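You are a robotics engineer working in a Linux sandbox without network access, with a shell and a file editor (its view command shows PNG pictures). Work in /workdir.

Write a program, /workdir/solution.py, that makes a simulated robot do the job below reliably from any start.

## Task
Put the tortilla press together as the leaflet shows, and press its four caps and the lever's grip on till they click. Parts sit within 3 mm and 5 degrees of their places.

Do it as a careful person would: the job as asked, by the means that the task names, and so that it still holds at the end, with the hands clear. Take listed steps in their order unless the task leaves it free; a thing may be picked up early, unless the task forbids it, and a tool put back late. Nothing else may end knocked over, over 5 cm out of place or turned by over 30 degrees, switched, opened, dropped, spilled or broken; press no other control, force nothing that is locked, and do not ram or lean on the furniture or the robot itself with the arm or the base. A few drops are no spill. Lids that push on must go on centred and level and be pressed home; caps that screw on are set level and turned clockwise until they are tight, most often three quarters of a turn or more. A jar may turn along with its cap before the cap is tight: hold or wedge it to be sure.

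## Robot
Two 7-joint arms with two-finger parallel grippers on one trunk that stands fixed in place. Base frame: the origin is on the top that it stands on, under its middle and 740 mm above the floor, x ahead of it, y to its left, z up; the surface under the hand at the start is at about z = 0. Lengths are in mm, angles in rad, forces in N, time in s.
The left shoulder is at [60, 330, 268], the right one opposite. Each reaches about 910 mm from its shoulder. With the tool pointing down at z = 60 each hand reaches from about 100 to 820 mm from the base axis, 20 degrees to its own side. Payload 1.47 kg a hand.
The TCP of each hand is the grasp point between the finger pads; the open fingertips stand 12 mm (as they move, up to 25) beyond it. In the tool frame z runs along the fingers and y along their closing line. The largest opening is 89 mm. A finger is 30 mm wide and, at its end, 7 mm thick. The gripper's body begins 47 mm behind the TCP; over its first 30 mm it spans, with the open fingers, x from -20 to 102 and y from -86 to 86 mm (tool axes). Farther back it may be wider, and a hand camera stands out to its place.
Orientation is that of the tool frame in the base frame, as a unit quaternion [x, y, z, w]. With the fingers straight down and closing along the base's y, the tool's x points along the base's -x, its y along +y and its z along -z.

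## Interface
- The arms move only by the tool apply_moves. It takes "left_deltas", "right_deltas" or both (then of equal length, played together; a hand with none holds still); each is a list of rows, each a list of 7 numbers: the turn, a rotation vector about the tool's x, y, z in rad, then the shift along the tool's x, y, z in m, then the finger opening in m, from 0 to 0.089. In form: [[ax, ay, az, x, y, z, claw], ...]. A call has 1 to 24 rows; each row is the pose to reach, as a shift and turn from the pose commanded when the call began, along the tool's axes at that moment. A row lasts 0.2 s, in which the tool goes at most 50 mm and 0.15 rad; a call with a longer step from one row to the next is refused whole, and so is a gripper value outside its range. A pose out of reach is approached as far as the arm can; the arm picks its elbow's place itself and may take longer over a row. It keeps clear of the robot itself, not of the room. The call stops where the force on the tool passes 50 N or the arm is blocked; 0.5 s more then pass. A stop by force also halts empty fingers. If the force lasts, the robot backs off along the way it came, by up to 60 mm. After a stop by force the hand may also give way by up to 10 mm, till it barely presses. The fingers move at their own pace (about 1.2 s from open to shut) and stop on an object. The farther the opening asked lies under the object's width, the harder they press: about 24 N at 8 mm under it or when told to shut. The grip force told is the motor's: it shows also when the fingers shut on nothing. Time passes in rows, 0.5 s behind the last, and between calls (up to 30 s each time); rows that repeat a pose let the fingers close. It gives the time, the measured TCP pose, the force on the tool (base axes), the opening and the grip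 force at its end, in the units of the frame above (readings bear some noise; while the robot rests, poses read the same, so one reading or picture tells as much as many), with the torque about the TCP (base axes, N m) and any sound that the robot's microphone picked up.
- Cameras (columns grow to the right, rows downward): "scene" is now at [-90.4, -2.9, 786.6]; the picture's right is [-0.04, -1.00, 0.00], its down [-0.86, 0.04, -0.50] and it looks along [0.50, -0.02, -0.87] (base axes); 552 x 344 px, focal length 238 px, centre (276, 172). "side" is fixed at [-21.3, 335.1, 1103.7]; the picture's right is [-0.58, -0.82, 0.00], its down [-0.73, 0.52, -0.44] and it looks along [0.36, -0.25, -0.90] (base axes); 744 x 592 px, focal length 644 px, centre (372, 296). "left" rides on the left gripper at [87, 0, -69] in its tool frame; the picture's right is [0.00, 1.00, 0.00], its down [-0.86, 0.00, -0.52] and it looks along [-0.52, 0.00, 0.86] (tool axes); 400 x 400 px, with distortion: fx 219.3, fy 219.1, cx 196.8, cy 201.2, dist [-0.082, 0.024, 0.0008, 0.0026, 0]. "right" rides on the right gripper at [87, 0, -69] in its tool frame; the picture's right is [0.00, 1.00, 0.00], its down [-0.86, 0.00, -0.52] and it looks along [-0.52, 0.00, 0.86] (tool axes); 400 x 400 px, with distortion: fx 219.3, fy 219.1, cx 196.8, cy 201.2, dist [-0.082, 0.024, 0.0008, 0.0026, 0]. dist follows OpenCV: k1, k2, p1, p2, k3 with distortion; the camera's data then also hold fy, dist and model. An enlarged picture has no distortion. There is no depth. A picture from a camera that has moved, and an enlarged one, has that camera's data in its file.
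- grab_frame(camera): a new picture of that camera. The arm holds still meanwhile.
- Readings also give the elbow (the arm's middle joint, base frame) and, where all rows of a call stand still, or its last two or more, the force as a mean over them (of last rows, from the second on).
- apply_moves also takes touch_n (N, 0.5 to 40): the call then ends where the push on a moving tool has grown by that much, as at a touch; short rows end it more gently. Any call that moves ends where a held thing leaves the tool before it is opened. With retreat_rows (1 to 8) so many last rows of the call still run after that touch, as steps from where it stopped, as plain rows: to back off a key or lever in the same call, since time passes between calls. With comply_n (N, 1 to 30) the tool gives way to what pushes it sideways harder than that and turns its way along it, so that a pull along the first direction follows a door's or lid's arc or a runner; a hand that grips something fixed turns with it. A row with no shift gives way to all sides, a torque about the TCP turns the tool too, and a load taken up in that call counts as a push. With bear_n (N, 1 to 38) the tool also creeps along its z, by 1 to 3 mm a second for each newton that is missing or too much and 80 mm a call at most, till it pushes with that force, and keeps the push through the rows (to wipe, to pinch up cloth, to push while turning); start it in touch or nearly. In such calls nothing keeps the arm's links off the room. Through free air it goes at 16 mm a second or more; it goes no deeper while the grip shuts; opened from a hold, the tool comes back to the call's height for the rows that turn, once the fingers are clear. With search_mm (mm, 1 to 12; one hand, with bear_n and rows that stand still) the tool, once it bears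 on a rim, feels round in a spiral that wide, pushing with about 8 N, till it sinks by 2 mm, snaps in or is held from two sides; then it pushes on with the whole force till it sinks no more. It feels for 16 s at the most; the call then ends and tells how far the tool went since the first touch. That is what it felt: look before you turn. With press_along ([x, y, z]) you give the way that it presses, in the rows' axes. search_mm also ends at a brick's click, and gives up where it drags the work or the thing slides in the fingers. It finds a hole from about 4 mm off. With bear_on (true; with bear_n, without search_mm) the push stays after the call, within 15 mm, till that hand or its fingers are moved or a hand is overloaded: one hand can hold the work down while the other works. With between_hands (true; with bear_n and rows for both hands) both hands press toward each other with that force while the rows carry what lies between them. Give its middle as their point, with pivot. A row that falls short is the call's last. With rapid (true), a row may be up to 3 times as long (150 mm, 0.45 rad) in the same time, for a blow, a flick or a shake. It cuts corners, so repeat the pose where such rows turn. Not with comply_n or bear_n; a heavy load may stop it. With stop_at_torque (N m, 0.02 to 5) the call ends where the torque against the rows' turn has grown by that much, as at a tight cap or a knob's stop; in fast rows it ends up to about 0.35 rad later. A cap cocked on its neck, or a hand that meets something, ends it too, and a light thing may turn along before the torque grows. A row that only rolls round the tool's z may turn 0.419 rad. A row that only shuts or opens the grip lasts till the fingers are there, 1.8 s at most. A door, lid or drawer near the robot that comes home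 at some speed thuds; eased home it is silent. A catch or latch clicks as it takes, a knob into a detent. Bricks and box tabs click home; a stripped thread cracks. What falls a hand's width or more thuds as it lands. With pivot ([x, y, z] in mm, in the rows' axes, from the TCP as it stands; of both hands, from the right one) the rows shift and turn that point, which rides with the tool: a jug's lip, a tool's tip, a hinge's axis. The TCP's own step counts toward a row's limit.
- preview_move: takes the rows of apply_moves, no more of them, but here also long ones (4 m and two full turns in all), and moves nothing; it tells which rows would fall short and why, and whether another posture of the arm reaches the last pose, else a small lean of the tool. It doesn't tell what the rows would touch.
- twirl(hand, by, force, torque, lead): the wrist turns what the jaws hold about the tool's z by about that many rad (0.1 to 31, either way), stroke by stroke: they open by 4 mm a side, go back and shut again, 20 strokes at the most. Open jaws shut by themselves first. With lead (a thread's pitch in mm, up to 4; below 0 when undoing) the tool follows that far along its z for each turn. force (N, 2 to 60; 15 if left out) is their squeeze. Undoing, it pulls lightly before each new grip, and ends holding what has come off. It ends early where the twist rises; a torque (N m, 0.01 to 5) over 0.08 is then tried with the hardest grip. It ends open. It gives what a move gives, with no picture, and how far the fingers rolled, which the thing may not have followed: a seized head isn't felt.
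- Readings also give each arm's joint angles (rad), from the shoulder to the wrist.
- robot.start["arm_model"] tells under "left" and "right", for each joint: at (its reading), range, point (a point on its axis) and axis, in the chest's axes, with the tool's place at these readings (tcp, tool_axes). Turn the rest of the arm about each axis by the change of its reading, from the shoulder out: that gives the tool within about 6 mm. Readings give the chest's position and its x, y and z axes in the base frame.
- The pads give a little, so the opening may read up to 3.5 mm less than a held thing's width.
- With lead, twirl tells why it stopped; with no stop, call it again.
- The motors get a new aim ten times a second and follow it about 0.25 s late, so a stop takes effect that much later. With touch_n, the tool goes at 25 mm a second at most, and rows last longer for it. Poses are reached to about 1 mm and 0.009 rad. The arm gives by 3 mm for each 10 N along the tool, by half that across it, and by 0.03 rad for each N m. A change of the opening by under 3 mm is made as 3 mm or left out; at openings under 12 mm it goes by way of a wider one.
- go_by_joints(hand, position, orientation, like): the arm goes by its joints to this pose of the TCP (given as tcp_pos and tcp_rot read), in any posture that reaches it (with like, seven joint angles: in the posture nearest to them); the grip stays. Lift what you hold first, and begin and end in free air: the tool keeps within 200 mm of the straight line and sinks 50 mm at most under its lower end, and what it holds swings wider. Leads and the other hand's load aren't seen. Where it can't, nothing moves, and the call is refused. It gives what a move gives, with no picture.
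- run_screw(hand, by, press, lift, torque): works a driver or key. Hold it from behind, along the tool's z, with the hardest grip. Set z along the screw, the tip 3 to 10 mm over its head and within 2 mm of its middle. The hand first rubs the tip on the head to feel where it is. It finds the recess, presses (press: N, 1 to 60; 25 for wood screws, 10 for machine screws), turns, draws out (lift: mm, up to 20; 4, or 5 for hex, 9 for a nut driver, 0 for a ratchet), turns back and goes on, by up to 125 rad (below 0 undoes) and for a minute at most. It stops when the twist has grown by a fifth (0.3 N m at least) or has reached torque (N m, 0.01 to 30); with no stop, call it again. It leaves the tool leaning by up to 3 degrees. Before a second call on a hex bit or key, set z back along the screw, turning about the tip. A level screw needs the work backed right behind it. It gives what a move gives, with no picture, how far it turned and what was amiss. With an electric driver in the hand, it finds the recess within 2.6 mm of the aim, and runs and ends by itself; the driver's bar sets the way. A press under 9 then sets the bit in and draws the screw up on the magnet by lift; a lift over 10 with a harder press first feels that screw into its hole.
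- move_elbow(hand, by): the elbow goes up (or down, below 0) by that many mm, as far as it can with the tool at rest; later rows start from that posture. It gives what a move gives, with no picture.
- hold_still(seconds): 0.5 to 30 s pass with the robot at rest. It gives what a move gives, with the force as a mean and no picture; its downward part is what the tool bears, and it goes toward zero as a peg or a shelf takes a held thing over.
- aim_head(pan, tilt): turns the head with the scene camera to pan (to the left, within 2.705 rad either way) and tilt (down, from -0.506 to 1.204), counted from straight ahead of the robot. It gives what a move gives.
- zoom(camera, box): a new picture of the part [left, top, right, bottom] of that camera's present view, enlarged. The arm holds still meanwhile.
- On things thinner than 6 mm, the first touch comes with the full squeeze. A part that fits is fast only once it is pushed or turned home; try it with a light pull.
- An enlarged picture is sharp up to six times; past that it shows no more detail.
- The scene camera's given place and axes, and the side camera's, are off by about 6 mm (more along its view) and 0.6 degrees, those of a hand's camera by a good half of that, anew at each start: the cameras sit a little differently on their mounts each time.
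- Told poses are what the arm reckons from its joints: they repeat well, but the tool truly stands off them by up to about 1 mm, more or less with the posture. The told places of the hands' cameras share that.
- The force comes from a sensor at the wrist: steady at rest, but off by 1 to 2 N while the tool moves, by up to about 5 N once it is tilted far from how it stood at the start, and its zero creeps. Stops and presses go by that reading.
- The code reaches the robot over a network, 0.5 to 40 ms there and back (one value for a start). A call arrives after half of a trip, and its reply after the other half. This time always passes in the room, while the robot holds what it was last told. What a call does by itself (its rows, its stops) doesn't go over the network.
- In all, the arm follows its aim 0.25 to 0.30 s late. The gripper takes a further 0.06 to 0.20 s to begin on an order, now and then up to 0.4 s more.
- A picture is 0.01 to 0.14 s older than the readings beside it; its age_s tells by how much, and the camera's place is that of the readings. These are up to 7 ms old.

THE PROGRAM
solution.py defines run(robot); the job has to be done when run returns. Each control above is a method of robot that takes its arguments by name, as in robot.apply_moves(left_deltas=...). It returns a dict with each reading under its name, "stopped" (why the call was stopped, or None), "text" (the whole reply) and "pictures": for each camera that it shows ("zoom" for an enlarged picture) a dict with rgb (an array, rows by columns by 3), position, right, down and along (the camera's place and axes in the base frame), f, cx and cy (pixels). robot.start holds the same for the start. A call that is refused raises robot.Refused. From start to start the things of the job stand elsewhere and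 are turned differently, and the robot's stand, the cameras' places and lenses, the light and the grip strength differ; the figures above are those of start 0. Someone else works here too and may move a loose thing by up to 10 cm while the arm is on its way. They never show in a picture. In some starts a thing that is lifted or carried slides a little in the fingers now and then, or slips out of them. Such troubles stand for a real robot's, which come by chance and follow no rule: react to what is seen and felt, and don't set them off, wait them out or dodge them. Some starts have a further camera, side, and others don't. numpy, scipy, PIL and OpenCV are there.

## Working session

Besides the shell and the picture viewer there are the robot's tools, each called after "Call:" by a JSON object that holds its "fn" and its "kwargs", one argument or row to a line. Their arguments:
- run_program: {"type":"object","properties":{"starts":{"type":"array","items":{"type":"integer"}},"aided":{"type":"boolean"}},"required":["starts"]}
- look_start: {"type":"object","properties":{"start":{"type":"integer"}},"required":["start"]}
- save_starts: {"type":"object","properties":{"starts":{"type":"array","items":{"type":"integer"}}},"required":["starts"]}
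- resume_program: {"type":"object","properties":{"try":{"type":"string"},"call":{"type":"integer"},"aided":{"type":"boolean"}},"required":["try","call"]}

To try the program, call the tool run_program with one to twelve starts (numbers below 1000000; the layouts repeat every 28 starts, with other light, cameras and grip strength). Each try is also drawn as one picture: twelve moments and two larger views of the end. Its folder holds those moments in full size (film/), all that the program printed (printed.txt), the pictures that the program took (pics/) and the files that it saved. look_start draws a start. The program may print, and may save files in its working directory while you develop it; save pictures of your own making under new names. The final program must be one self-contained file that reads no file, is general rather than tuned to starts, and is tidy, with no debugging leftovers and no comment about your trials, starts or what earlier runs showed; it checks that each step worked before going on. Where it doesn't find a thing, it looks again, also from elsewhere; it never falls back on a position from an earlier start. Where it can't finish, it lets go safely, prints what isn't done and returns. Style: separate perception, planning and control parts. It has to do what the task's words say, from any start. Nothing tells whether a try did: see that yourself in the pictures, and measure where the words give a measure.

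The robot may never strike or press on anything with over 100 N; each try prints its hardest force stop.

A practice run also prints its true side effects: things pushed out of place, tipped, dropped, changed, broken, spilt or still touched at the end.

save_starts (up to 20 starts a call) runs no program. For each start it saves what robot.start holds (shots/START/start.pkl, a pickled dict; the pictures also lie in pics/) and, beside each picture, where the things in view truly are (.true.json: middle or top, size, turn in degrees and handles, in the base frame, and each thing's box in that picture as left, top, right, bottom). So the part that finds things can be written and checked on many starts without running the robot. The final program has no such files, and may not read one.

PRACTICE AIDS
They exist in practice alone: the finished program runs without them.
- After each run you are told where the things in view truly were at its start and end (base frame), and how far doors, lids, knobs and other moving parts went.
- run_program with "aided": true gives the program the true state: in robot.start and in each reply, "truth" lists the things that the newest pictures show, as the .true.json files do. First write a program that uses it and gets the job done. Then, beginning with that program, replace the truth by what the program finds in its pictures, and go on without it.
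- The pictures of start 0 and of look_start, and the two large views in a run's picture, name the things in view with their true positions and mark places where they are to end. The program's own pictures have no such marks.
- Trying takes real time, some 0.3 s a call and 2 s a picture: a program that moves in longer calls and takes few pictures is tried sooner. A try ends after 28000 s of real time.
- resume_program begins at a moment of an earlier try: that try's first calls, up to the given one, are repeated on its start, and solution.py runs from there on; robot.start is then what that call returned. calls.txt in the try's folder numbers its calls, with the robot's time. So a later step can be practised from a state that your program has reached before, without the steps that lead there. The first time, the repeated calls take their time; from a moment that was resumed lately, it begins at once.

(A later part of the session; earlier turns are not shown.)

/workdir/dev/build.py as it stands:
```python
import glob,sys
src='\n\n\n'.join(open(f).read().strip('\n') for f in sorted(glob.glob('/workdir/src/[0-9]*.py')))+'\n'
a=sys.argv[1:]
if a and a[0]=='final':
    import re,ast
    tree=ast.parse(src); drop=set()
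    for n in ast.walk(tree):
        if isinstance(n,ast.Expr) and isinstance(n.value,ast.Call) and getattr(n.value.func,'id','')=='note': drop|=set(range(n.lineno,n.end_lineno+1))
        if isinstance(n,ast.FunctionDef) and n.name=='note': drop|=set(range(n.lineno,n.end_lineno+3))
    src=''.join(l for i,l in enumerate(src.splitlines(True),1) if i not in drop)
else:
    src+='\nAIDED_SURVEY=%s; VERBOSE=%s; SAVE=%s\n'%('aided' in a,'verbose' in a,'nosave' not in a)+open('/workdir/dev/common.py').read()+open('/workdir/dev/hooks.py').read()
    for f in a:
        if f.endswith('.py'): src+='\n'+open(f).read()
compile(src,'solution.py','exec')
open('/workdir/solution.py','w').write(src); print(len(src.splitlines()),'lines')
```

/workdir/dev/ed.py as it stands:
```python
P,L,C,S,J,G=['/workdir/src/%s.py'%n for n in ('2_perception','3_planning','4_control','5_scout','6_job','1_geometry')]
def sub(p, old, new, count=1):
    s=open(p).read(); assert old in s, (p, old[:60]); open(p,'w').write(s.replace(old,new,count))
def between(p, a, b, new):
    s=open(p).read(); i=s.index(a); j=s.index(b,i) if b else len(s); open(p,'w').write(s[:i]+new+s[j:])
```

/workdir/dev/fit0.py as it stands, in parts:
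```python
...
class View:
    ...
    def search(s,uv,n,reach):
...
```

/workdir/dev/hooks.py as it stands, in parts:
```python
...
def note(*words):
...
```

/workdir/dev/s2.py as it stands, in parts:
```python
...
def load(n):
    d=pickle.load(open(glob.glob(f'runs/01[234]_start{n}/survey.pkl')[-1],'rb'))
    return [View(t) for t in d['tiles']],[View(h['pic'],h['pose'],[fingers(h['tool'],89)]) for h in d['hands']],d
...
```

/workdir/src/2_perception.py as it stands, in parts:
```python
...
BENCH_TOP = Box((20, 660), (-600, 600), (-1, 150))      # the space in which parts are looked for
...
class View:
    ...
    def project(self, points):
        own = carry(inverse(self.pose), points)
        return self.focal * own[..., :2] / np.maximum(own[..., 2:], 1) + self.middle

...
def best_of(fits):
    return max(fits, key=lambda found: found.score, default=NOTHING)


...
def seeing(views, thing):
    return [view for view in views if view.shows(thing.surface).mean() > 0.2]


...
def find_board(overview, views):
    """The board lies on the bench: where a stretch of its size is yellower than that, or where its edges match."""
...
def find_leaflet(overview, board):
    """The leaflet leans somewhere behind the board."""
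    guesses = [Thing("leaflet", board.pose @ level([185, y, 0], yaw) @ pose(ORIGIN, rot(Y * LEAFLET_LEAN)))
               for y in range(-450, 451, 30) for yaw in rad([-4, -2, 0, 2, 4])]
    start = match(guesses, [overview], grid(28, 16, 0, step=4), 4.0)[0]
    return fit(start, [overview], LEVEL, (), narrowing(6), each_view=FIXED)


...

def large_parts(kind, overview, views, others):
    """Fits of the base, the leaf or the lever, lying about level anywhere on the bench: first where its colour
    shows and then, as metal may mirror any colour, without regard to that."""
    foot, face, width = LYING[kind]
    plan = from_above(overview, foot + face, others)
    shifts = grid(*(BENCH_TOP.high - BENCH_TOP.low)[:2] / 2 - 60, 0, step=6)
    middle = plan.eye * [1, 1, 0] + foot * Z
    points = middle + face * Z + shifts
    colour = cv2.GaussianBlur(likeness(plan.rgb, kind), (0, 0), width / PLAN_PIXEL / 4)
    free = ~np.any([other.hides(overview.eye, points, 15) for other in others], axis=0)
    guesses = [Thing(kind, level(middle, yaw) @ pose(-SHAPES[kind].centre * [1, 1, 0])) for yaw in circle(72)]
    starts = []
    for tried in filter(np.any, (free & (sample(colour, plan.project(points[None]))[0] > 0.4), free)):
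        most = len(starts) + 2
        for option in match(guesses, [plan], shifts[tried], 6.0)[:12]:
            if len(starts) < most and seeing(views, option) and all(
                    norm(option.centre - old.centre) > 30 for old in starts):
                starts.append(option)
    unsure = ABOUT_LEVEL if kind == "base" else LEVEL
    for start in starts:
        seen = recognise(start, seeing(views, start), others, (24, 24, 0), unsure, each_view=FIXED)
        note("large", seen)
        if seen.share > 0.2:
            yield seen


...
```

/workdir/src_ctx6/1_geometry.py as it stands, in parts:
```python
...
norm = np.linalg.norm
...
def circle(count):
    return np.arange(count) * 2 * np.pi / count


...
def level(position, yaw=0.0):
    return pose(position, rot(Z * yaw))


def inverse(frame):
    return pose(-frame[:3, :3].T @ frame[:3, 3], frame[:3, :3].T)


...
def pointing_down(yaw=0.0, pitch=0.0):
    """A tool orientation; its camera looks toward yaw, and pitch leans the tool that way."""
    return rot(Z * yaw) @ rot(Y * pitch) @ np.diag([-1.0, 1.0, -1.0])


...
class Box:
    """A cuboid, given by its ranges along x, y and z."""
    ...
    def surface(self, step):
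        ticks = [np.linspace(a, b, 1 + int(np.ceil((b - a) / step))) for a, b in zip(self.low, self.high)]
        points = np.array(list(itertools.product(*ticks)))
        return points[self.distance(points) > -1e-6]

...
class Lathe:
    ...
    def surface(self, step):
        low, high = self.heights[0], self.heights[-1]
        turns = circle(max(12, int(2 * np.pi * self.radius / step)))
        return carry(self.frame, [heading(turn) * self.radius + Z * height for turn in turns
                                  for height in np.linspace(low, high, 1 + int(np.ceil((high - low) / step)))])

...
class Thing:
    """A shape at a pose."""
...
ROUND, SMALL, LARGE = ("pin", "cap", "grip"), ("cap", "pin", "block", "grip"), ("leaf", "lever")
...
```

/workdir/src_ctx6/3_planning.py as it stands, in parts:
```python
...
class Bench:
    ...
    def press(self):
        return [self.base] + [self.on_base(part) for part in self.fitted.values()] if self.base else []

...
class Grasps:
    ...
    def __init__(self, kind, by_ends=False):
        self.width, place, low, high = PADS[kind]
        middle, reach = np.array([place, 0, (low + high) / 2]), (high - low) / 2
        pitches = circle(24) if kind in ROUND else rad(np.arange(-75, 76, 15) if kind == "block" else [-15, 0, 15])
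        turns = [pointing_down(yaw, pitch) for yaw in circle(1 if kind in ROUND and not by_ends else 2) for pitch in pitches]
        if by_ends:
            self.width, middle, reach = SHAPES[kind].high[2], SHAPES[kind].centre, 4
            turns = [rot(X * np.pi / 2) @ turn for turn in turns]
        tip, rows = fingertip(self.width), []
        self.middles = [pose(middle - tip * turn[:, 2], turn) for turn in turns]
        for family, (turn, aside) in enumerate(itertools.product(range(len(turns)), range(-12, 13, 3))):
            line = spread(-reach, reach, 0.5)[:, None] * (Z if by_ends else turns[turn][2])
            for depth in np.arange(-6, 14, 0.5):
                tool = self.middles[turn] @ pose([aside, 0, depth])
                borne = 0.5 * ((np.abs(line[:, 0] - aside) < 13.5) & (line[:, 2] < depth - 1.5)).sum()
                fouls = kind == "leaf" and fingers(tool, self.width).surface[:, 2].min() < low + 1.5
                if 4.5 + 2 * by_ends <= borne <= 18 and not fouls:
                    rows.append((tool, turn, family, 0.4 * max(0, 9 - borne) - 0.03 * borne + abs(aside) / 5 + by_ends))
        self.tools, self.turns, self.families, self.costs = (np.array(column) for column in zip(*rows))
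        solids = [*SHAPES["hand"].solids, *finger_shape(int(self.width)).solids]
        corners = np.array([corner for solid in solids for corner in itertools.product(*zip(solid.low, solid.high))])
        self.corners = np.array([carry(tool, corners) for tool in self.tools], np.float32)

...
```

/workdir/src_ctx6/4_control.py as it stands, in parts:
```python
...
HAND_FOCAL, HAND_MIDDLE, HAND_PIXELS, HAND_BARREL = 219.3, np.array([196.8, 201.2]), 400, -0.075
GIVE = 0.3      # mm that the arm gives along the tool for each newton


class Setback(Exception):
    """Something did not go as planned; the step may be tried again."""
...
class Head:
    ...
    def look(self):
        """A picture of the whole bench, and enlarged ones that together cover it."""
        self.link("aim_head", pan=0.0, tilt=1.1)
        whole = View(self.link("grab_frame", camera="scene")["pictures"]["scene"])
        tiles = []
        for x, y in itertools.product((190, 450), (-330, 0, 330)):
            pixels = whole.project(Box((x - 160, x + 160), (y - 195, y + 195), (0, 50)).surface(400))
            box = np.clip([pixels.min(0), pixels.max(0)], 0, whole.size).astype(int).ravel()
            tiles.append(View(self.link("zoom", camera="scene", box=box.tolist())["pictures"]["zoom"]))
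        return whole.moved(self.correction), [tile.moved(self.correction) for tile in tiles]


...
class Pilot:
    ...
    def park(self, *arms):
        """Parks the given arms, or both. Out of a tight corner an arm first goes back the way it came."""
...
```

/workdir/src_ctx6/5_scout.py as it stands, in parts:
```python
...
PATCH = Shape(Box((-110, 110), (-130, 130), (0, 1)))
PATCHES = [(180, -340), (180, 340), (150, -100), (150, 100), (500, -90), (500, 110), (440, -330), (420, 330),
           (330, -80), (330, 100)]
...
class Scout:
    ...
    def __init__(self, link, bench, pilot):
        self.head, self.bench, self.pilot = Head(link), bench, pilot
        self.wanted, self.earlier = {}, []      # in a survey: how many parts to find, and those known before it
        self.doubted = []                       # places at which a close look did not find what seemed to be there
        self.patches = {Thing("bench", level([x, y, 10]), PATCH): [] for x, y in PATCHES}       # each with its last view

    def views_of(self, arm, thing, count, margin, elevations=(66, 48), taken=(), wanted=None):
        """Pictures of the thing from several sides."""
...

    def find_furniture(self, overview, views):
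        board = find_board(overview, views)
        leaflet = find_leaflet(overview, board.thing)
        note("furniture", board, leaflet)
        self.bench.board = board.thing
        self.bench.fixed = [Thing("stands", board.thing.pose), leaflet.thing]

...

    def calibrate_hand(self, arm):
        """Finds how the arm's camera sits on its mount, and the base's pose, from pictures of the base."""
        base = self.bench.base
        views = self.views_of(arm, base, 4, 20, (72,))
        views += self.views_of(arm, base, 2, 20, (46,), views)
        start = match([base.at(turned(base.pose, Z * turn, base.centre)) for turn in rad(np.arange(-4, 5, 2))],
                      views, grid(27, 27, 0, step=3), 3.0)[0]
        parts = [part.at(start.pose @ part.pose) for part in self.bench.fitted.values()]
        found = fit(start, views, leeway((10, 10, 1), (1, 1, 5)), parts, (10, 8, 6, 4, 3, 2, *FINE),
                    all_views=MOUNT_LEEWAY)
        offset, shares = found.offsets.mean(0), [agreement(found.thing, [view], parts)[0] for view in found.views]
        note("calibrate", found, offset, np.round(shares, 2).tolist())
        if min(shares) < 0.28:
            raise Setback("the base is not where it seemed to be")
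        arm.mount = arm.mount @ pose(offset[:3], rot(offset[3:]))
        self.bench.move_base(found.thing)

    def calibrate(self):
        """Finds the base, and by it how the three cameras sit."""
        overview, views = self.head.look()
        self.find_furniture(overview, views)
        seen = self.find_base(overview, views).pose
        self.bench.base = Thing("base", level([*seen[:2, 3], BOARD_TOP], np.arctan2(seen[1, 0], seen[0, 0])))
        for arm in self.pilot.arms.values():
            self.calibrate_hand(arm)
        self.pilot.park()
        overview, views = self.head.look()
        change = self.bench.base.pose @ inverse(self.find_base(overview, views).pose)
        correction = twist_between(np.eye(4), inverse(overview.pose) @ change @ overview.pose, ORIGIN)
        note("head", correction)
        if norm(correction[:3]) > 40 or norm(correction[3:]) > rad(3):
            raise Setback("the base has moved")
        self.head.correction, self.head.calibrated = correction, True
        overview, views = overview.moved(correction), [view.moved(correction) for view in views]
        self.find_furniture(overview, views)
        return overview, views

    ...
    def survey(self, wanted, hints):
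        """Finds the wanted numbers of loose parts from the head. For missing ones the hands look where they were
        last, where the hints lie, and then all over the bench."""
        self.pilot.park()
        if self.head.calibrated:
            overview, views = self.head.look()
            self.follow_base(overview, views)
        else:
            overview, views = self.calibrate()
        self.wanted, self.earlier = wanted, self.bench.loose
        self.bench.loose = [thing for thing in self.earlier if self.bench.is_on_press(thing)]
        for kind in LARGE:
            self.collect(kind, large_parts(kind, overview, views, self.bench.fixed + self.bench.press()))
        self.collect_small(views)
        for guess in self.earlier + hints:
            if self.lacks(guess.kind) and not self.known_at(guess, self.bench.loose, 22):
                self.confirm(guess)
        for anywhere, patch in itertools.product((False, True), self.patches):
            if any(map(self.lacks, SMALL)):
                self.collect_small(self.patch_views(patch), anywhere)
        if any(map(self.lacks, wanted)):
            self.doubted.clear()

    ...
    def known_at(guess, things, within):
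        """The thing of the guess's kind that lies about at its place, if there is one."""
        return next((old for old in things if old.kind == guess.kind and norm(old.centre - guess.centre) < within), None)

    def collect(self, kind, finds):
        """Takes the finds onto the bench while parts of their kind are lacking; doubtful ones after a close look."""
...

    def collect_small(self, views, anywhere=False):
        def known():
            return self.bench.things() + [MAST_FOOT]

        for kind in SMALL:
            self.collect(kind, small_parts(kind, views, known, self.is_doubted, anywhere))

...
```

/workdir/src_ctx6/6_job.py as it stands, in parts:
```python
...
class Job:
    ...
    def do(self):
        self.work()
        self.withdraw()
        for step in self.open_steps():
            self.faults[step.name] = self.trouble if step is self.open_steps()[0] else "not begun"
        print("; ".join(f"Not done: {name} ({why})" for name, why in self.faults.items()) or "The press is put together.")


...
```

```bash
cd /workdir && for r in 023_start94 023_start95 029_start100 029_start110; do echo "== $r"; grep -E " (plan|examine|picked|large) .?(leaf|lever)|SETBACK" runs/$r/log.txt | sed -E 's/ +/ /g; s/\[ /[/g' | cut -c1-135 | grep -A4 -B1 -E "plan (leaf|lever)" | grep -v "^--" | head -16; done
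```

```text
== 023_start94
t190 c129 v26 examine [leaf c[383.4 316.9 31.2] yaw 0.0 tilt 0.2@-121 sh 0.55 sc 529]
t190 c129 v26 plan leaf c[383.4 316.9 31.2] yaw 0.0 tilt 0.2@-121 cost -0.1 left pick [379.2 316.9 54.5] lean 0 place [371.7 95.1 88.6]
t206 c141 v27 SETBACK the left arm did not get through (stopped in row 4 (left hand): the held thing left the tool; the commanded po
t212 c152 v27 large [leaf c[385.3 318.4 30.5] yaw -0.0 tilt 0.0@104 sh 0.49 sc 254]
t223 c159 v29 examine [leaf c[385.6 317.2 31.2] yaw 0.0 tilt 0.1@-43 sh 0.57 sc 624]
t223 c159 v29 large [lever c[369.2 -120.8 36. ] yaw 0.2 tilt 0.1@-176 sh 0.33 sc -163]
t236 c165 v31 examine [leaf c[385.4 316.9 30.9] yaw 0.1 tilt 0.1@-124 sh 0.59 sc 674]
t236 c165 v31 plan leaf c[385.4 316.9 30.9] yaw 0.1 tilt 0.1@-124 cost -0.1 left pick [381.2 316.9 54.2] lean 0 place [371.7 95.1 88.6]
t273 c194 v35 examine [leaf c[372.1 90.1 64.7] yaw -89.7 tilt 0.9@-15 sh 0.51 sc 365]
t434 c309 v50 SETBACK the left arm did not get through (stopped in row 4 (left hand): the held thing left the tool; the commanded po
t442 c320 v50 large [lever c[369.3 -120.9 36.1] yaw 0.2 tilt 0.1@-178 sh 0.33 sc -170]
t509 c363 v58 examine [lever c[368.8 -121. 36.9] yaw -0.1 tilt 0.0@-136 sh 0.68 sc 657]
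t509 c363 v58 plan lever c[368.8 -121. 36.9] yaw -0.1 tilt 0.0@-136 cost 0.1 left pick [373.8 -121. 48.7] lean 0 place [371.7 85.1 113.
t558 c392 v62 examine [lever c[372.7 88.5 102. ] yaw -90.3 tilt 0.1@80 sh 0.63 sc 472]
t720 c505 v77 SETBACK the right arm was stopped on its way (stopped (right hand): the held thing left the tool; the commanded pose i
== 023_start95
t257 c173 v33 examine [leaf c[321.6 149.6 31.2] yaw 0.8 tilt 0.4@-86 sh 0.55 sc 541]
t257 c173 v33 plan leaf c[321.6 149.6 31.2] yaw 0.8 tilt 0.4@-86 cost -0.0 left pick [317.5 149.4 54.6] lean 0 place [313.2 -73.1 89. ]
t295 c202 v37 examine [leaf c[313.2 -78.2 65.2] yaw -89.2 tilt 0.3@-12 sh 0.63 sc 740]
t555 c380 v63 examine [lever c[313.2 -288.8 37.2] yaw 1.1 tilt 0.2@-166 sh 0.65 sc 591]
t555 c380 v63 plan lever c[313.2 -288.8 37.2] yaw 1.1 tilt 0.2@-166 cost 0.2 right pick [318.1 -288.7 48.5] lean 0 place [313.4 -83.1 1
t572 c392 v64 SETBACK the right arm did not get through (stopped in row 4 (right hand): the held thing left the tool; the commanded 
t578 c403 v64 large [lever c[314. -281.3 36.2] yaw -3.8 tilt 0.1@-175 sh 0.71 sc 458]
t590 c410 v66 examine [lever c[312.7 -281. 37.5] yaw -3.8 tilt 0.0@-33 sh 0.67 sc 636]
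t604 c416 v68 examine [lever c[312.2 -280.9 37.2] yaw -3.8 tilt 0.0@-94 sh 0.66 sc 609]
t604 c416 v68 plan lever c[312.2 -280.9 37.2] yaw -3.8 tilt 0.0@-94 cost 0.4 right pick [317.2 -281.2 49. ] lean 0 place [313.4 -83.1 1
t648 c445 v72 examine [lever c[313.7 -78.6 102.3] yaw -88.6 tilt 0.1@85 sh 0.76 sc 746]
t687 c469 v75 SETBACK the right arm did not get through (stopped in row 4 (right hand): the held thing left the tool; the commanded 
t793 c546 v84 SETBACK the right arm did not get through (stopped in row 4 (right hand): the held thing left the tool; the commanded 
== 029_start100
t380 c246 v41 examine [leaf c[376.5 221.1 30.3] yaw 0.6 tilt 0.5@-85 sh 0.59 sc 683]
t388 c252 v43 plan leaf c[376.5 221.1 30.3] yaw 0.6 tilt 0.5@-85 cost -0.0 right pick [372.4 220.9 53.6] lean 1 place [367.8 -1.4 88.1]
t405 c264 v44 SETBACK the right arm did not get through (stopped in row 4 (right hand): the held thing left the tool; the commanded 
t414 c275 v44 large [leaf c[376.8 221.7 30.6] yaw 1.0 tilt 0.8@-67 sh 0.43 sc 164]
t427 c282 v46 examine [leaf c[377.8 221.2 31.2] yaw 0.4 tilt 0.5@-69 sh 0.57 sc 624]
t427 c282 v46 large [lever c[367.4 -216.5 36.1] yaw 0.8 tilt 0.1@-178 sh 0.46 sc 153]
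t449 c290 v48 examine [leaf c[376.5 221.4 30.5] yaw 0.8 tilt 0.5@-44 sh 0.60 sc 717]
t458 c296 v50 plan leaf c[376.5 221.4 30.5] yaw 0.8 tilt 0.5@-44 cost -0.0 right pick [372.5 221.2 53.9] lean 1 place [367.8 -1.4 88.1]
t496 c325 v54 examine [leaf c[368.8 -5.7 64.6] yaw -89.5 tilt 0.8@-23 sh 0.58 sc 626]
t527 c344 v57 SETBACK the right arm did not get through (stopped in row 1 (right hand): the held thing left the tool; the commanded 
t536 c356 v57 large [lever c[367.4 -216.6 36. ] yaw 0.8 tilt 0.1@-179 sh 0.47 sc 166]
t752 c499 v77 examine [lever c[367.8 -216.4 36.2] yaw 0.6 tilt 0.0@-61 sh 0.66 sc 611]
t752 c499 v77 plan lever c[367.8 -216.4 36.2] yaw 0.6 tilt 0.0@-61 cost 0.4 right pick [372.7 -216.4 48. ] lean 0 place [367.9 -11.4 11
t797 c528 v81 examine [lever c[368.8 -6.6 101.1] yaw -89.5 tilt 0.1@42 sh 0.76 sc 739]
t817 c542 v84 SETBACK the cap has moved
== 029_start110
t197 c129 v28 examine [leaf c[383.2 218.5 29.7] yaw 0.2 tilt 0.7@-58 sh 0.55 sc 530]
t197 c129 v28 plan leaf c[383.2 218.5 29.7] yaw 0.2 tilt 0.7@-58 cost -0.0 left pick [379.2 218.3 53.1] lean 1 place [385.5 -53.7 88.4]
t216 c142 v29 SETBACK the left arm was stopped on its way (stopped (left hand): the held thing left the tool; the commanded pose is 
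t222 c153 v29 large [leaf c[386.2 217.1 30.4] yaw 0.4 tilt 0.2@-98 sh 0.48 sc 384]
t234 c160 v31 examine [leaf c[385.5 215.8 30.3] yaw 0.2 tilt 0.6@-69 sh 0.60 sc 724]
t234 c160 v31 large [lever c[371.3 -220.5 36. ] yaw 0.3 tilt 0.1@-166 sh 0.66 sc 713]
t248 c166 v33 examine [leaf c[385.2 215.5 30. ] yaw 0.4 tilt 0.4@-76 sh 0.58 sc 653]
t248 c166 v33 plan leaf c[385.2 215.5 30. ] yaw 0.4 tilt 0.4@-76 cost -0.0 left pick [381.1 215.4 53.3] lean 0 place [385.5 -53.7 88.4]
t285 c195 v37 examine [leaf c[389.3 -53.7 64.2] yaw 3.6 tilt 0.4@-94 sh 0.55 sc 506]
t316 c214 v40 SETBACK the left arm did not get through (stopped in row 4 (left hand): the held thing left the tool; the commanded po
t326 c225 v40 large [lever c[371.3 -220.5 36. ] yaw 0.3 tilt 0.1@-166 sh 0.65 sc 692]
t425 c291 v49 SETBACK the left arm was stopped on its way (stopped (left hand): the held thing left the tool; the commanded pose is 
t571 c394 v63 examine [lever c[370.6 -220.4 36.5] yaw 0.2 tilt 0.3@-169 sh 0.61 sc 502]
t571 c394 v63 plan lever c[370.6 -220.4 36.5] yaw 0.2 tilt 0.3@-169 cost -0.3 right pick [375.5 -220.4 47.8] lean 0 place [395.4 -53.1 
t611 c421 v67 examine [lever c[391.5 -53.5 101.8] yaw 3.8 tilt 0.3@-162 sh 0.72 sc 660]
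t801 c550 v82 SETBACK the right arm was stopped on its way (stopped (right hand): the held thing left the tool; the commanded pose i
```

```bash
cd /workdir && cp -r src src_ctx7a && python - <<'E'
exec(open('dev/ed.py').read())
sub(S,'''        self.patches = {Thing("bench", level([x, y, 10]), PATCH): [] for x, y in PATCHES}       # each with its last view
''','''        self.patches = {Thing("bench", level([x, y, 10]), PATCH): [] for x, y in PATCHES}   # each with its last view
        self.seekers = itertools.cycle([None, *pilot.arms.values()])    # who looks for the base: the head, or a hand
''')
between(S,'    def find_furniture(','    def calibrate_hand(','''    def look_from_hand(self, arm):
        """Like the head's look at the whole bench, but from a parked hand."""
        self.pilot.park()
        view = arm.look(BENCH_TOP.surface(200))
        return view, [view]

    def find_furniture(self, overview, views):
        board = find_board(overview, views)
        leaflet = find_leaflet(overview, board.thing)
        note("furniture", board, leaflet)
        self.bench.board = board.thing
        self.bench.fixed = [Thing("stands", board.thing.pose), leaflet.thing]

    def find_base(self, overview, views, guesses=()):
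        found = best_of(large_parts("base", overview, views, self.bench.fixed, guesses))
        if not found.thing:
            raise Setback("the base is not to be seen")
        return found.thing

''')
sub(S,'''        """Finds the base, and by it how the three cameras sit."""
        overview, views = self.head.look()
        self.find_furniture(overview, views)
        seen = self.find_base(overview, views).pose
''','''        """Finds the base, with another camera at each try, and by it how the three cameras sit."""
        look, seeker = self.head.look(), next(self.seekers)
        self.find_furniture(*look)
        seen = self.find_base(*(self.look_from_hand(seeker) if seeker else look)).pose
''')
sub(S,'''inverse(self.find_base(overview, views).pose)''','''inverse(self.find_base(overview, views, [self.bench.base]).pose)''')
sub(S,'''        for kind in LARGE:
            self.collect(kind, large_parts(kind, overview, views, self.bench.fixed + self.bench.press()))
        self.collect_small(views)
''','''        self.collect_large(overview, views)
        self.collect_small(views)
''')
sub(S,'''        for anywhere, patch in itertools.product((False, True), self.patches):
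''','''        for arm in self.pilot.arms.values():
            if any(map(self.lacks, LARGE)):
                self.collect_large(*self.look_from_hand(arm))
        for anywhere, patch in itertools.product((False, True), self.patches):
''')
sub(S,'''    def collect_small(self, views, anywhere=False):''','''    def collect_large(self, overview, views):
        for kind in LARGE:
            self.collect(kind, large_parts(kind, overview, views, self.bench.fixed + self.bench.press()))

    def collect_small(self, views, anywhere=False):''')
sub(S,'''        return next((old for old in things if old.kind == guess.kind and norm(old.centre - guess.centre) < within), None)
''','''        alike = (old for old in things if old.kind == guess.kind)
        return next((old for old in alike if norm(old.centre - guess.centre) < within), None)
''')
sub(P,'''def large_parts(kind, overview, views, others):
    """Fits of the base, the leaf or the lever, lying about level anywhere on the bench: first where its colour
    shows and then, as metal may mirror any colour, without regard to that."""''','''def large_parts(kind, overview, views, others, expected=()):
    """Fits of the base, the leaf or the lever, lying about level anywhere on the bench: where it is expected,
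    where its colour shows and then, as metal may mirror any colour, without regard to that."""''')
sub(P,'''    starts = []
    for tried in filter(np.any''','''    starts = [thing for thing in expected if seeing(views, thing)]
    for tried in filter(np.any''')
sub(L,'''        turns = [pointing_down(yaw, pitch) for yaw in circle(1 if kind in ROUND and not by_ends else 2) for pitch in pitches]
''','''        yaws = circle(1 if kind in ROUND and not by_ends else 2)
        turns = [pointing_down(yaw, pitch) for yaw in yaws for pitch in pitches]
''')
sub(J,'''        print("; ".join(f"Not done: {name} ({why})" for name, why in self.faults.items()) or "The press is put together.")
''','''        faults = [f"Not done: {name} ({why})" for name, why in self.faults.items()]
        print("\\n".join(faults) or "The press is put together.")
''')
E
awk 'length>120{print FILENAME": "FNR": "length}' src/*.py; cat dev/x6.py; sed -n 1,200p dev/hooks.py | grep -n "def \|main" 
```

```text
def main(job):
    for i in range(5):
        r2=job.link("grab_frame",camera="scene")
        print([(t['centre'],t['tilt']) for t in r2.get('truth',[]) if 'pin' in t['name']])
        job.link("hold_still",seconds=0.5)
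5:def _fmt(w):
15:def note(*words):
26:def _logged(self, control, **a):
38:def _saving(self, points):
44:def _hsaving(self):
50:def _saving_state(self, step):
52:def _dump(j):
58:def _pn2(self, step, part):
63:def run(robot):
65:    try: main(job)
67:def main(job): job.do(); note('END', job.faults, 'cpu', time.process_time())
68:def restore(job, path):
```

```bash
cd /workdir && cat > dev/x7.py <<'E'
def main(job):
    s=job.scout; job.pilot.park()
    look=s.head.look(); s.find_furniture(*look)
    for arm in job.pilot.arms.values():
        look=s.look_from_hand(arm); others=list(job.bench.fixed); out=[]
        for kind in ('base','leaf','lever'):
            f=best_of(large_parts(kind,*look,others))
            out.append('%s %s %.2f'%(kind,np.round(f.thing.centre).astype(int).tolist() if f.thing else None,f.share))
            if kind=='base' and f.thing: others.append(f.thing)
        print(arm.side,*out)
E
python dev/build.py dev/x7.py
```

```text
2235 lines
```

Call:
{"fn": "run_program", "kwargs": {
  "starts": [97,99,108],
  "aided": true
}}

```text
start 97: the program ran to its end; ended at 23 s after 14 calls; force stops 0; side effects: none; picture: runs/030_start97/film.png
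truly, at the start (base frame, mm): press base middle [372.0, 30.0, 61.0], turned -90.0 degrees; thickness pin middle [249.0, -291.0, 14.0], turned -113.0 degrees; press leaf middle [383.0, 268.0, 31.0], turned 0.0 degrees; wear block middle [332.0, -238.0, 23.0], turned 0.0 degrees; press lever middle [369.0, -170.0, 36.0], turned 0.0 degrees; post cap middle [243.0, 170.0, 19.0], turned 39.0 degrees; post cap middle [220.0, 32.0, 19.0], turned -23.0 degrees; post cap middle [211.0, 235.0, 19.0], turned 71.0 degrees; post cap middle [178.0, -202.0, 13.0], turned -164.0 degrees; lever grip middle [402.0, -337.0, 18.0], turned -85.0 degrees; press board middle [352.0, 42.0, 14.0], turned -90.0 degrees; leaflet middle [622.0, 332.0, 133.0], turned -90.0 degrees
truly, at the end (base frame, mm): press base middle [372.0, 30.0, 61.0], turned -90.0 degrees; thickness pin middle [249.0, -291.0, 14.0], turned -113.0 degrees; press leaf middle [383.0, 268.0, 31.0], turned 0.0 degrees; wear block middle [332.0, -238.0, 23.0], turned 0.0 degrees; press lever middle [369.0, -170.0, 36.0], turned 0.0 degrees; post cap middle [243.0, 170.0, 19.0], turned 39.0 degrees; post cap middle [220.0, 32.0, 19.0], turned -23.0 degrees; post cap middle [211.0, 235.0, 19.0], turned 71.0 degrees; post cap middle [178.0, -202.0, 13.0], turned -164.0 degrees; lever grip middle [402.0, -337.0, 18.0], turned -85.0 degrees
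left base [372, 31, 60] 0.26 leaf [383, 270, 31] 0.30 lever [367, -165, 36] 0.22
right base [376, 33, 59] 0.25 leaf None 0.00 lever [376, -168, 36] 0.23

start 99: the program ran to its end; ended at 24 s after 14 calls; force stops 0; side effects: none; picture: runs/030_start99/film.png
truly, at the start (base frame, mm): press base middle [372.0, 30.0, 61.0], turned -90.0 degrees; thickness pin middle [216.0, -176.0, 26.0], turned -122.0 degrees; press leaf middle [383.0, 268.0, 31.0], turned 0.0 degrees; wear block middle [424.0, -250.0, 23.0], turned 173.0 degrees; press lever middle [369.0, -170.0, 36.0], turned 0.0 degrees; post cap middle [147.0, 52.0, 7.0], turned 146.0 degrees; post cap middle [145.0, -96.0, 7.0], turned 59.0 degrees; post cap middle [168.0, -182.0, 7.0], turned -11.0 degrees; post cap middle [133.0, -254.0, 7.0], turned -12.0 degrees; lever grip middle [498.0, -23.0, 30.0], turned -140.0 degrees; press board middle [352.0, 42.0, 14.0], turned -90.0 degrees; leaflet middle [628.0, 333.0, 133.0], turned -91.0 degrees
truly, at the end (base frame, mm): press base middle [372.0, 30.0, 61.0], turned -90.0 degrees; thickness pin middle [216.0, -176.0, 26.0], turned -122.0 degrees; press leaf middle [383.0, 268.0, 31.0], turned 0.0 degrees; wear block middle [424.0, -250.0, 23.0], turned 173.0 degrees; press lever middle [369.0, -170.0, 36.0], turned 0.0 degrees; post cap middle [147.0, 52.0, 7.0], turned 146.0 degrees; post cap middle [145.0, -96.0, 7.0], turned 59.0 degrees; post cap middle [168.0, -182.0, 7.0], turned -11.0 degrees; post cap middle [133.0, -254.0, 7.0], turned -12.0 degrees; lever grip middle [498.0, -23.0, 30.0], turned -140.0 degrees
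left base [373, 26, 64] 0.35 leaf [384, 263, 30] 0.28 lever [92, -449, 36] 0.20
right base [365, 34, 54] 0.29 leaf None 0.00 lever [86, 425, 36] 0.21

start 108: the program ran to its end; ended at 24 s after 14 calls; force stops 0; side effects: none; picture: runs/030_start108/film.png
truly, at the start (base frame, mm): press base middle [466.0, -69.0, 59.0], turned -3.0 degrees; thickness pin middle [211.0, -224.0, 26.0], turned 98.0 degrees; press leaf middle [383.0, 218.0, 31.0], turned 0.0 degrees; wear block middle [493.0, -364.0, 11.0], turned 63.0 degrees; press lever middle [369.0, -220.0, 36.0], turned 0.0 degrees; post cap middle [135.0, 1.0, 7.0], turned 120.0 degrees; post cap middle [279.0, -44.0, 19.0], turned 29.0 degrees; post cap middle [163.0, 92.0, 7.0], turned 114.0 degrees; post cap middle [151.0, -242.0, 7.0], turned -119.0 degrees; lever grip middle [392.0, -373.0, 18.0], turned -100.0 degrees; press board middle [352.0, -8.0, 14.0], turned -90.0 degrees; leaflet middle [622.0, 282.0, 133.0], turned -90.0 degrees
truly, at the end (base frame, mm): press base middle [466.0, -69.0, 59.0], turned -3.0 degrees; thickness pin middle [211.0, -224.0, 26.0], turned 98.0 degrees; press leaf middle [383.0, 218.0, 31.0], turned 0.0 degrees; wear block middle [493.0, -364.0, 11.0], turned 63.0 degrees; press lever middle [369.0, -220.0, 36.0], turned 0.0 degrees; post cap middle [135.0, 1.0, 7.0], turned 120.0 degrees; post cap middle [279.0, -44.0, 19.0], turned 29.0 degrees; post cap middle [163.0, 92.0, 7.0], turned 114.0 degrees; post cap middle [151.0, -242.0, 7.0], turned -119.0 degrees; lever grip middle [392.0, -373.0, 18.0], turned -100.0 degrees
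left base [467, -65, 70] 0.21 leaf None 0.00 lever [58, -515, 36] 0.33
right base None 0.00 leaf None 0.00 lever [81, 381, 36] 0.27
```

```bash
cd /workdir && python - <<'E'
import pickle,cv2,numpy as np
ims=[]
for r in ('030_start108','030_start99'):
    row=[]
    for v in (1,2):
        try: d=pickle.load(open(f'runs/{r}/v{v:03d}.pkl','rb'))
        except Exception as e: d=pickle.load(open(f'runs/{r}/v000.pkl','rb'))
        im=np.asarray(d['pic']['rgb'],np.uint8); print(im.shape,d['pic']['f']); row.append(cv2.resize(im,(400,400),interpolation=cv2.INTER_AREA))
    ims.append(np.hstack(row))
cv2.imwrite('dev/v.png',np.vstack(ims)[...,::-1])
E
```

```text
(400, 400, 3) 203.9
(400, 400, 3) 204.0
(400, 400, 3) 203.9
(400, 400, 3) 204.0
```

View /workdir/dev/v.png

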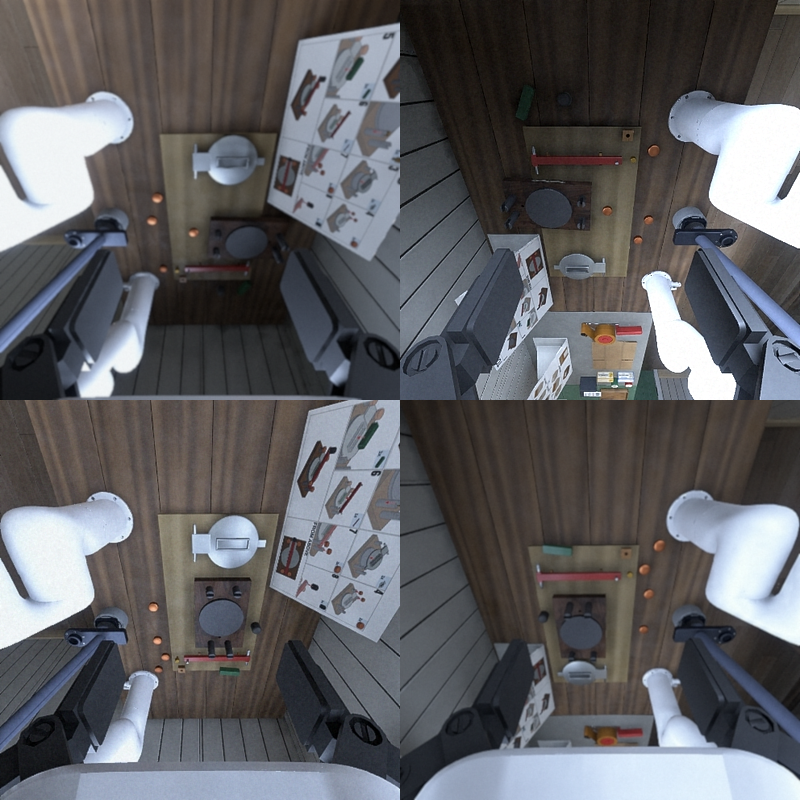

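```bash
cd /workdir && python - <<'E'
exec(open('dev/ed.py').read())
sub(C,'''GIVE = 0.3      # mm that the arm gives along the tool for each newton
''','''GIVE = 0.3      # mm that the arm gives along the tool for each newton
# The corners of stretches that together cover the bench.
TILES = [Box((x - 160, x + 160), (y - 195, y + 195), (0, 50)).surface(400) for x in (190, 450) for y in (-330, 0, 330)]
''')
sub(C,'''        for x, y in itertools.product((190, 450), (-330, 0, 330)):
            pixels = whole.project(Box((x - 160, x + 160), (y - 195, y + 195), (0, 50)).surface(400))
''','''        for pixels in map(whole.project, TILES):
''')
sub(S,'''        view = arm.look(BENCH_TOP.surface(200))
        return view, [view]
''','''        return arm.look(np.vstack(TILES)), [arm.look(tile) for tile in TILES]
''')
E
python dev/build.py dev/x7.py
```

```text
2235 lines
```

Call:
{"fn": "run_program", "kwargs": {
  "starts": [99,108],
  "aided": true
}}

```text
start 99: the program ran to its end; ended at 44 s after 38 calls; force stops 0; side effects: none; picture: runs/031_start99/film.png
truly, at the start (base frame, mm): press base middle [372.0, 30.0, 61.0], turned -90.0 degrees; thickness pin middle [216.0, -176.0, 26.0], turned -122.0 degrees; press leaf middle [383.0, 268.0, 31.0], turned 0.0 degrees; wear block middle [424.0, -250.0, 23.0], turned 173.0 degrees; press lever middle [369.0, -170.0, 36.0], turned 0.0 degrees; post cap middle [147.0, 52.0, 7.0], turned 146.0 degrees; post cap middle [145.0, -96.0, 7.0], turned 59.0 degrees; post cap middle [168.0, -182.0, 7.0], turned -11.0 degrees; post cap middle [133.0, -254.0, 7.0], turned -12.0 degrees; lever grip middle [498.0, -23.0, 30.0], turned -140.0 degrees; press board middle [352.0, 42.0, 14.0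], turned -90.0 degrees; leaflet middle [628.0, 333.0, 133.0], turned -91.0 degrees
truly, at the end (base frame, mm): press base middle [372.0, 30.0, 61.0], turned -90.0 degrees; thickness pin middle [216.0, -176.0, 26.0], turned -122.0 degrees; press leaf middle [383.0, 268.0, 31.0], turned 0.0 degrees; wear block middle [424.0, -250.0, 23.0], turned 173.0 degrees; press lever middle [369.0, -170.0, 36.0], turned 0.0 degrees; post cap middle [147.0, 52.0, 7.0], turned 146.0 degrees; post cap middle [145.0, -96.0, 7.0], turned 59.0 degrees; post cap middle [168.0, -182.0, 7.0], turned -11.0 degrees; post cap middle [133.0, -254.0, 7.0], turned -12.0 degrees; lever grip middle [498.0, -23.0, 30.0], turned -140.0 degrees
left base [373, 25, 63] 0.61 leaf [384, 263, 30] 0.52 lever [371, -177, 36] 0.61
right base [366, 33, 55] 0.53 leaf [375, 262, 31] 0.37 lever [365, -169, 35] 0.59

start 108: the program ran to its end; ended at 46 s after 38 calls; force stops 0; side effects: none; picture: runs/031_start108/film.png
truly, at the start (base frame, mm): press base middle [466.0, -69.0, 59.0], turned -3.0 degrees; thickness pin middle [211.0, -224.0, 26.0], turned 98.0 degrees; press leaf middle [383.0, 218.0, 31.0], turned 0.0 degrees; wear block middle [493.0, -364.0, 11.0], turned 63.0 degrees; press lever middle [369.0, -220.0, 36.0], turned 0.0 degrees; post cap middle [135.0, 1.0, 7.0], turned 120.0 degrees; post cap middle [279.0, -44.0, 19.0], turned 29.0 degrees; post cap middle [163.0, 92.0, 7.0], turned 114.0 degrees; post cap middle [151.0, -242.0, 7.0], turned -119.0 degrees; lever grip middle [392.0, -373.0, 18.0], turned -100.0 degrees; press board middle [352.0, -8.0, 14.0], turned -90.0 degrees; leaflet middle [622.0, 282.0, 133.0], turned -90.0 degrees
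truly, at the end (base frame, mm): press base middle [466.0, -69.0, 59.0], turned -3.0 degrees; thickness pin middle [211.0, -224.0, 26.0], turned 98.0 degrees; press leaf middle [383.0, 218.0, 31.0], turned 0.0 degrees; wear block middle [493.0, -364.0, 11.0], turned 63.0 degrees; press lever middle [369.0, -220.0, 36.0], turned 0.0 degrees; post cap middle [135.0, 1.0, 7.0], turned 120.0 degrees; post cap middle [279.0, -44.0, 19.0], turned 29.0 degrees; post cap middle [163.0, 92.0, 7.0], turned 114.0 degrees; post cap middle [151.0, -242.0, 7.0], turned -119.0 degrees; lever grip middle [392.0, -373.0, 18.0], turned -100.0 degrees
left base [467, -69, 67] 0.47 leaf [384, 216, 32] 0.38 lever [373, -227, 36] 0.47
right base [462, -71, 68] 0.44 leaf [380, 221, 32] 0.40 lever [368, -219, 36] 0.52
```

```bash
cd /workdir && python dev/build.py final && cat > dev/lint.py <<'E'
import ast,collections,re
src=open('/workdir/solution.py').read(); tree=ast.parse(src)
loads=collections.Counter()
for n in ast.walk(tree):
    if isinstance(n,ast.Name) and isinstance(n.ctx,ast.Load): loads[n.id]+=1
    if isinstance(n,ast.Attribute) and isinstance(n.ctx,ast.Load): loads[n.attr]+=1
for n in ast.walk(tree):
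    if isinstance(n,(ast.FunctionDef,ast.ClassDef)) and not loads[n.name] and not n.name.startswith('__'): print('unused def',n.name)
    if isinstance(n,ast.Attribute) and isinstance(n.ctx,ast.Store) and not loads[n.attr]: print('unused attr',n.attr,n.lineno)
    if isinstance(n,(ast.Import,ast.ImportFrom)):
        for a in n.names:
            if not loads[a.asname or a.name]: print('unused import',a.name)
    if isinstance(n,ast.FunctionDef):
        l={m.id for m in ast.walk(n) if isinstance(m,ast.Name) and isinstance(m.ctx,ast.Load)}
        s={m.id for m in ast.walk(n) if isinstance(m,ast.Name) and isinstance(m.ctx,ast.Store)}|{a.arg for a in n.args.args}
        u=s-l-{'_','self'}
        if u: print('unused local',n.name,u)
for n in tree.body:
    if isinstance(n,ast.Assign):
        for m in ast.walk(n.targets[0]):
            if isinstance(m,ast.Name) and not loads[m.id]: print('unused global',m.id)
for i,l in enumerate(src.splitlines(),1):
    if len(l)>120 or l!=l.rstrip() or re.search(r'\bnote\(|open\(|truth|print\(',l): print(i,l[:100])
if re.search(r'\n\n\n\n',src): print('blank runs')
E
python dev/lint.py; grep -n "def about" -B8 solution.py
```

```text
2109 lines
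unused def run
2069     def reopen(self, step):
2097                     self.reopen(loosened)
2105         print("\n".join(faults) or "The press is put together.")
1510-PATCH = Shape(Box((-110, 110), (-130, 130), (0, 1)))
1511-PATCHES = [(180, -340), (180, 340), (150, -100), (150, 100), (500, -90), (500, 110), (440, -330), (420, 330),
1512-           (330, -80), (330, 100)]
1513-# The shares of its outline that show a part beyond doubt: from afar (only a telling colour does), and from close by.
1514-PLAIN = {"cap": 0.65, "pin": 0.65, "block": 0.65}
1515-BORNE_OUT = {"cap": 0.5, "pin": 0.5, "block": 0.42, "grip": 0.55, "leaf": 0.33, "lever": 0.33}
1516-
1517-
1518:def about(points, margin):
```

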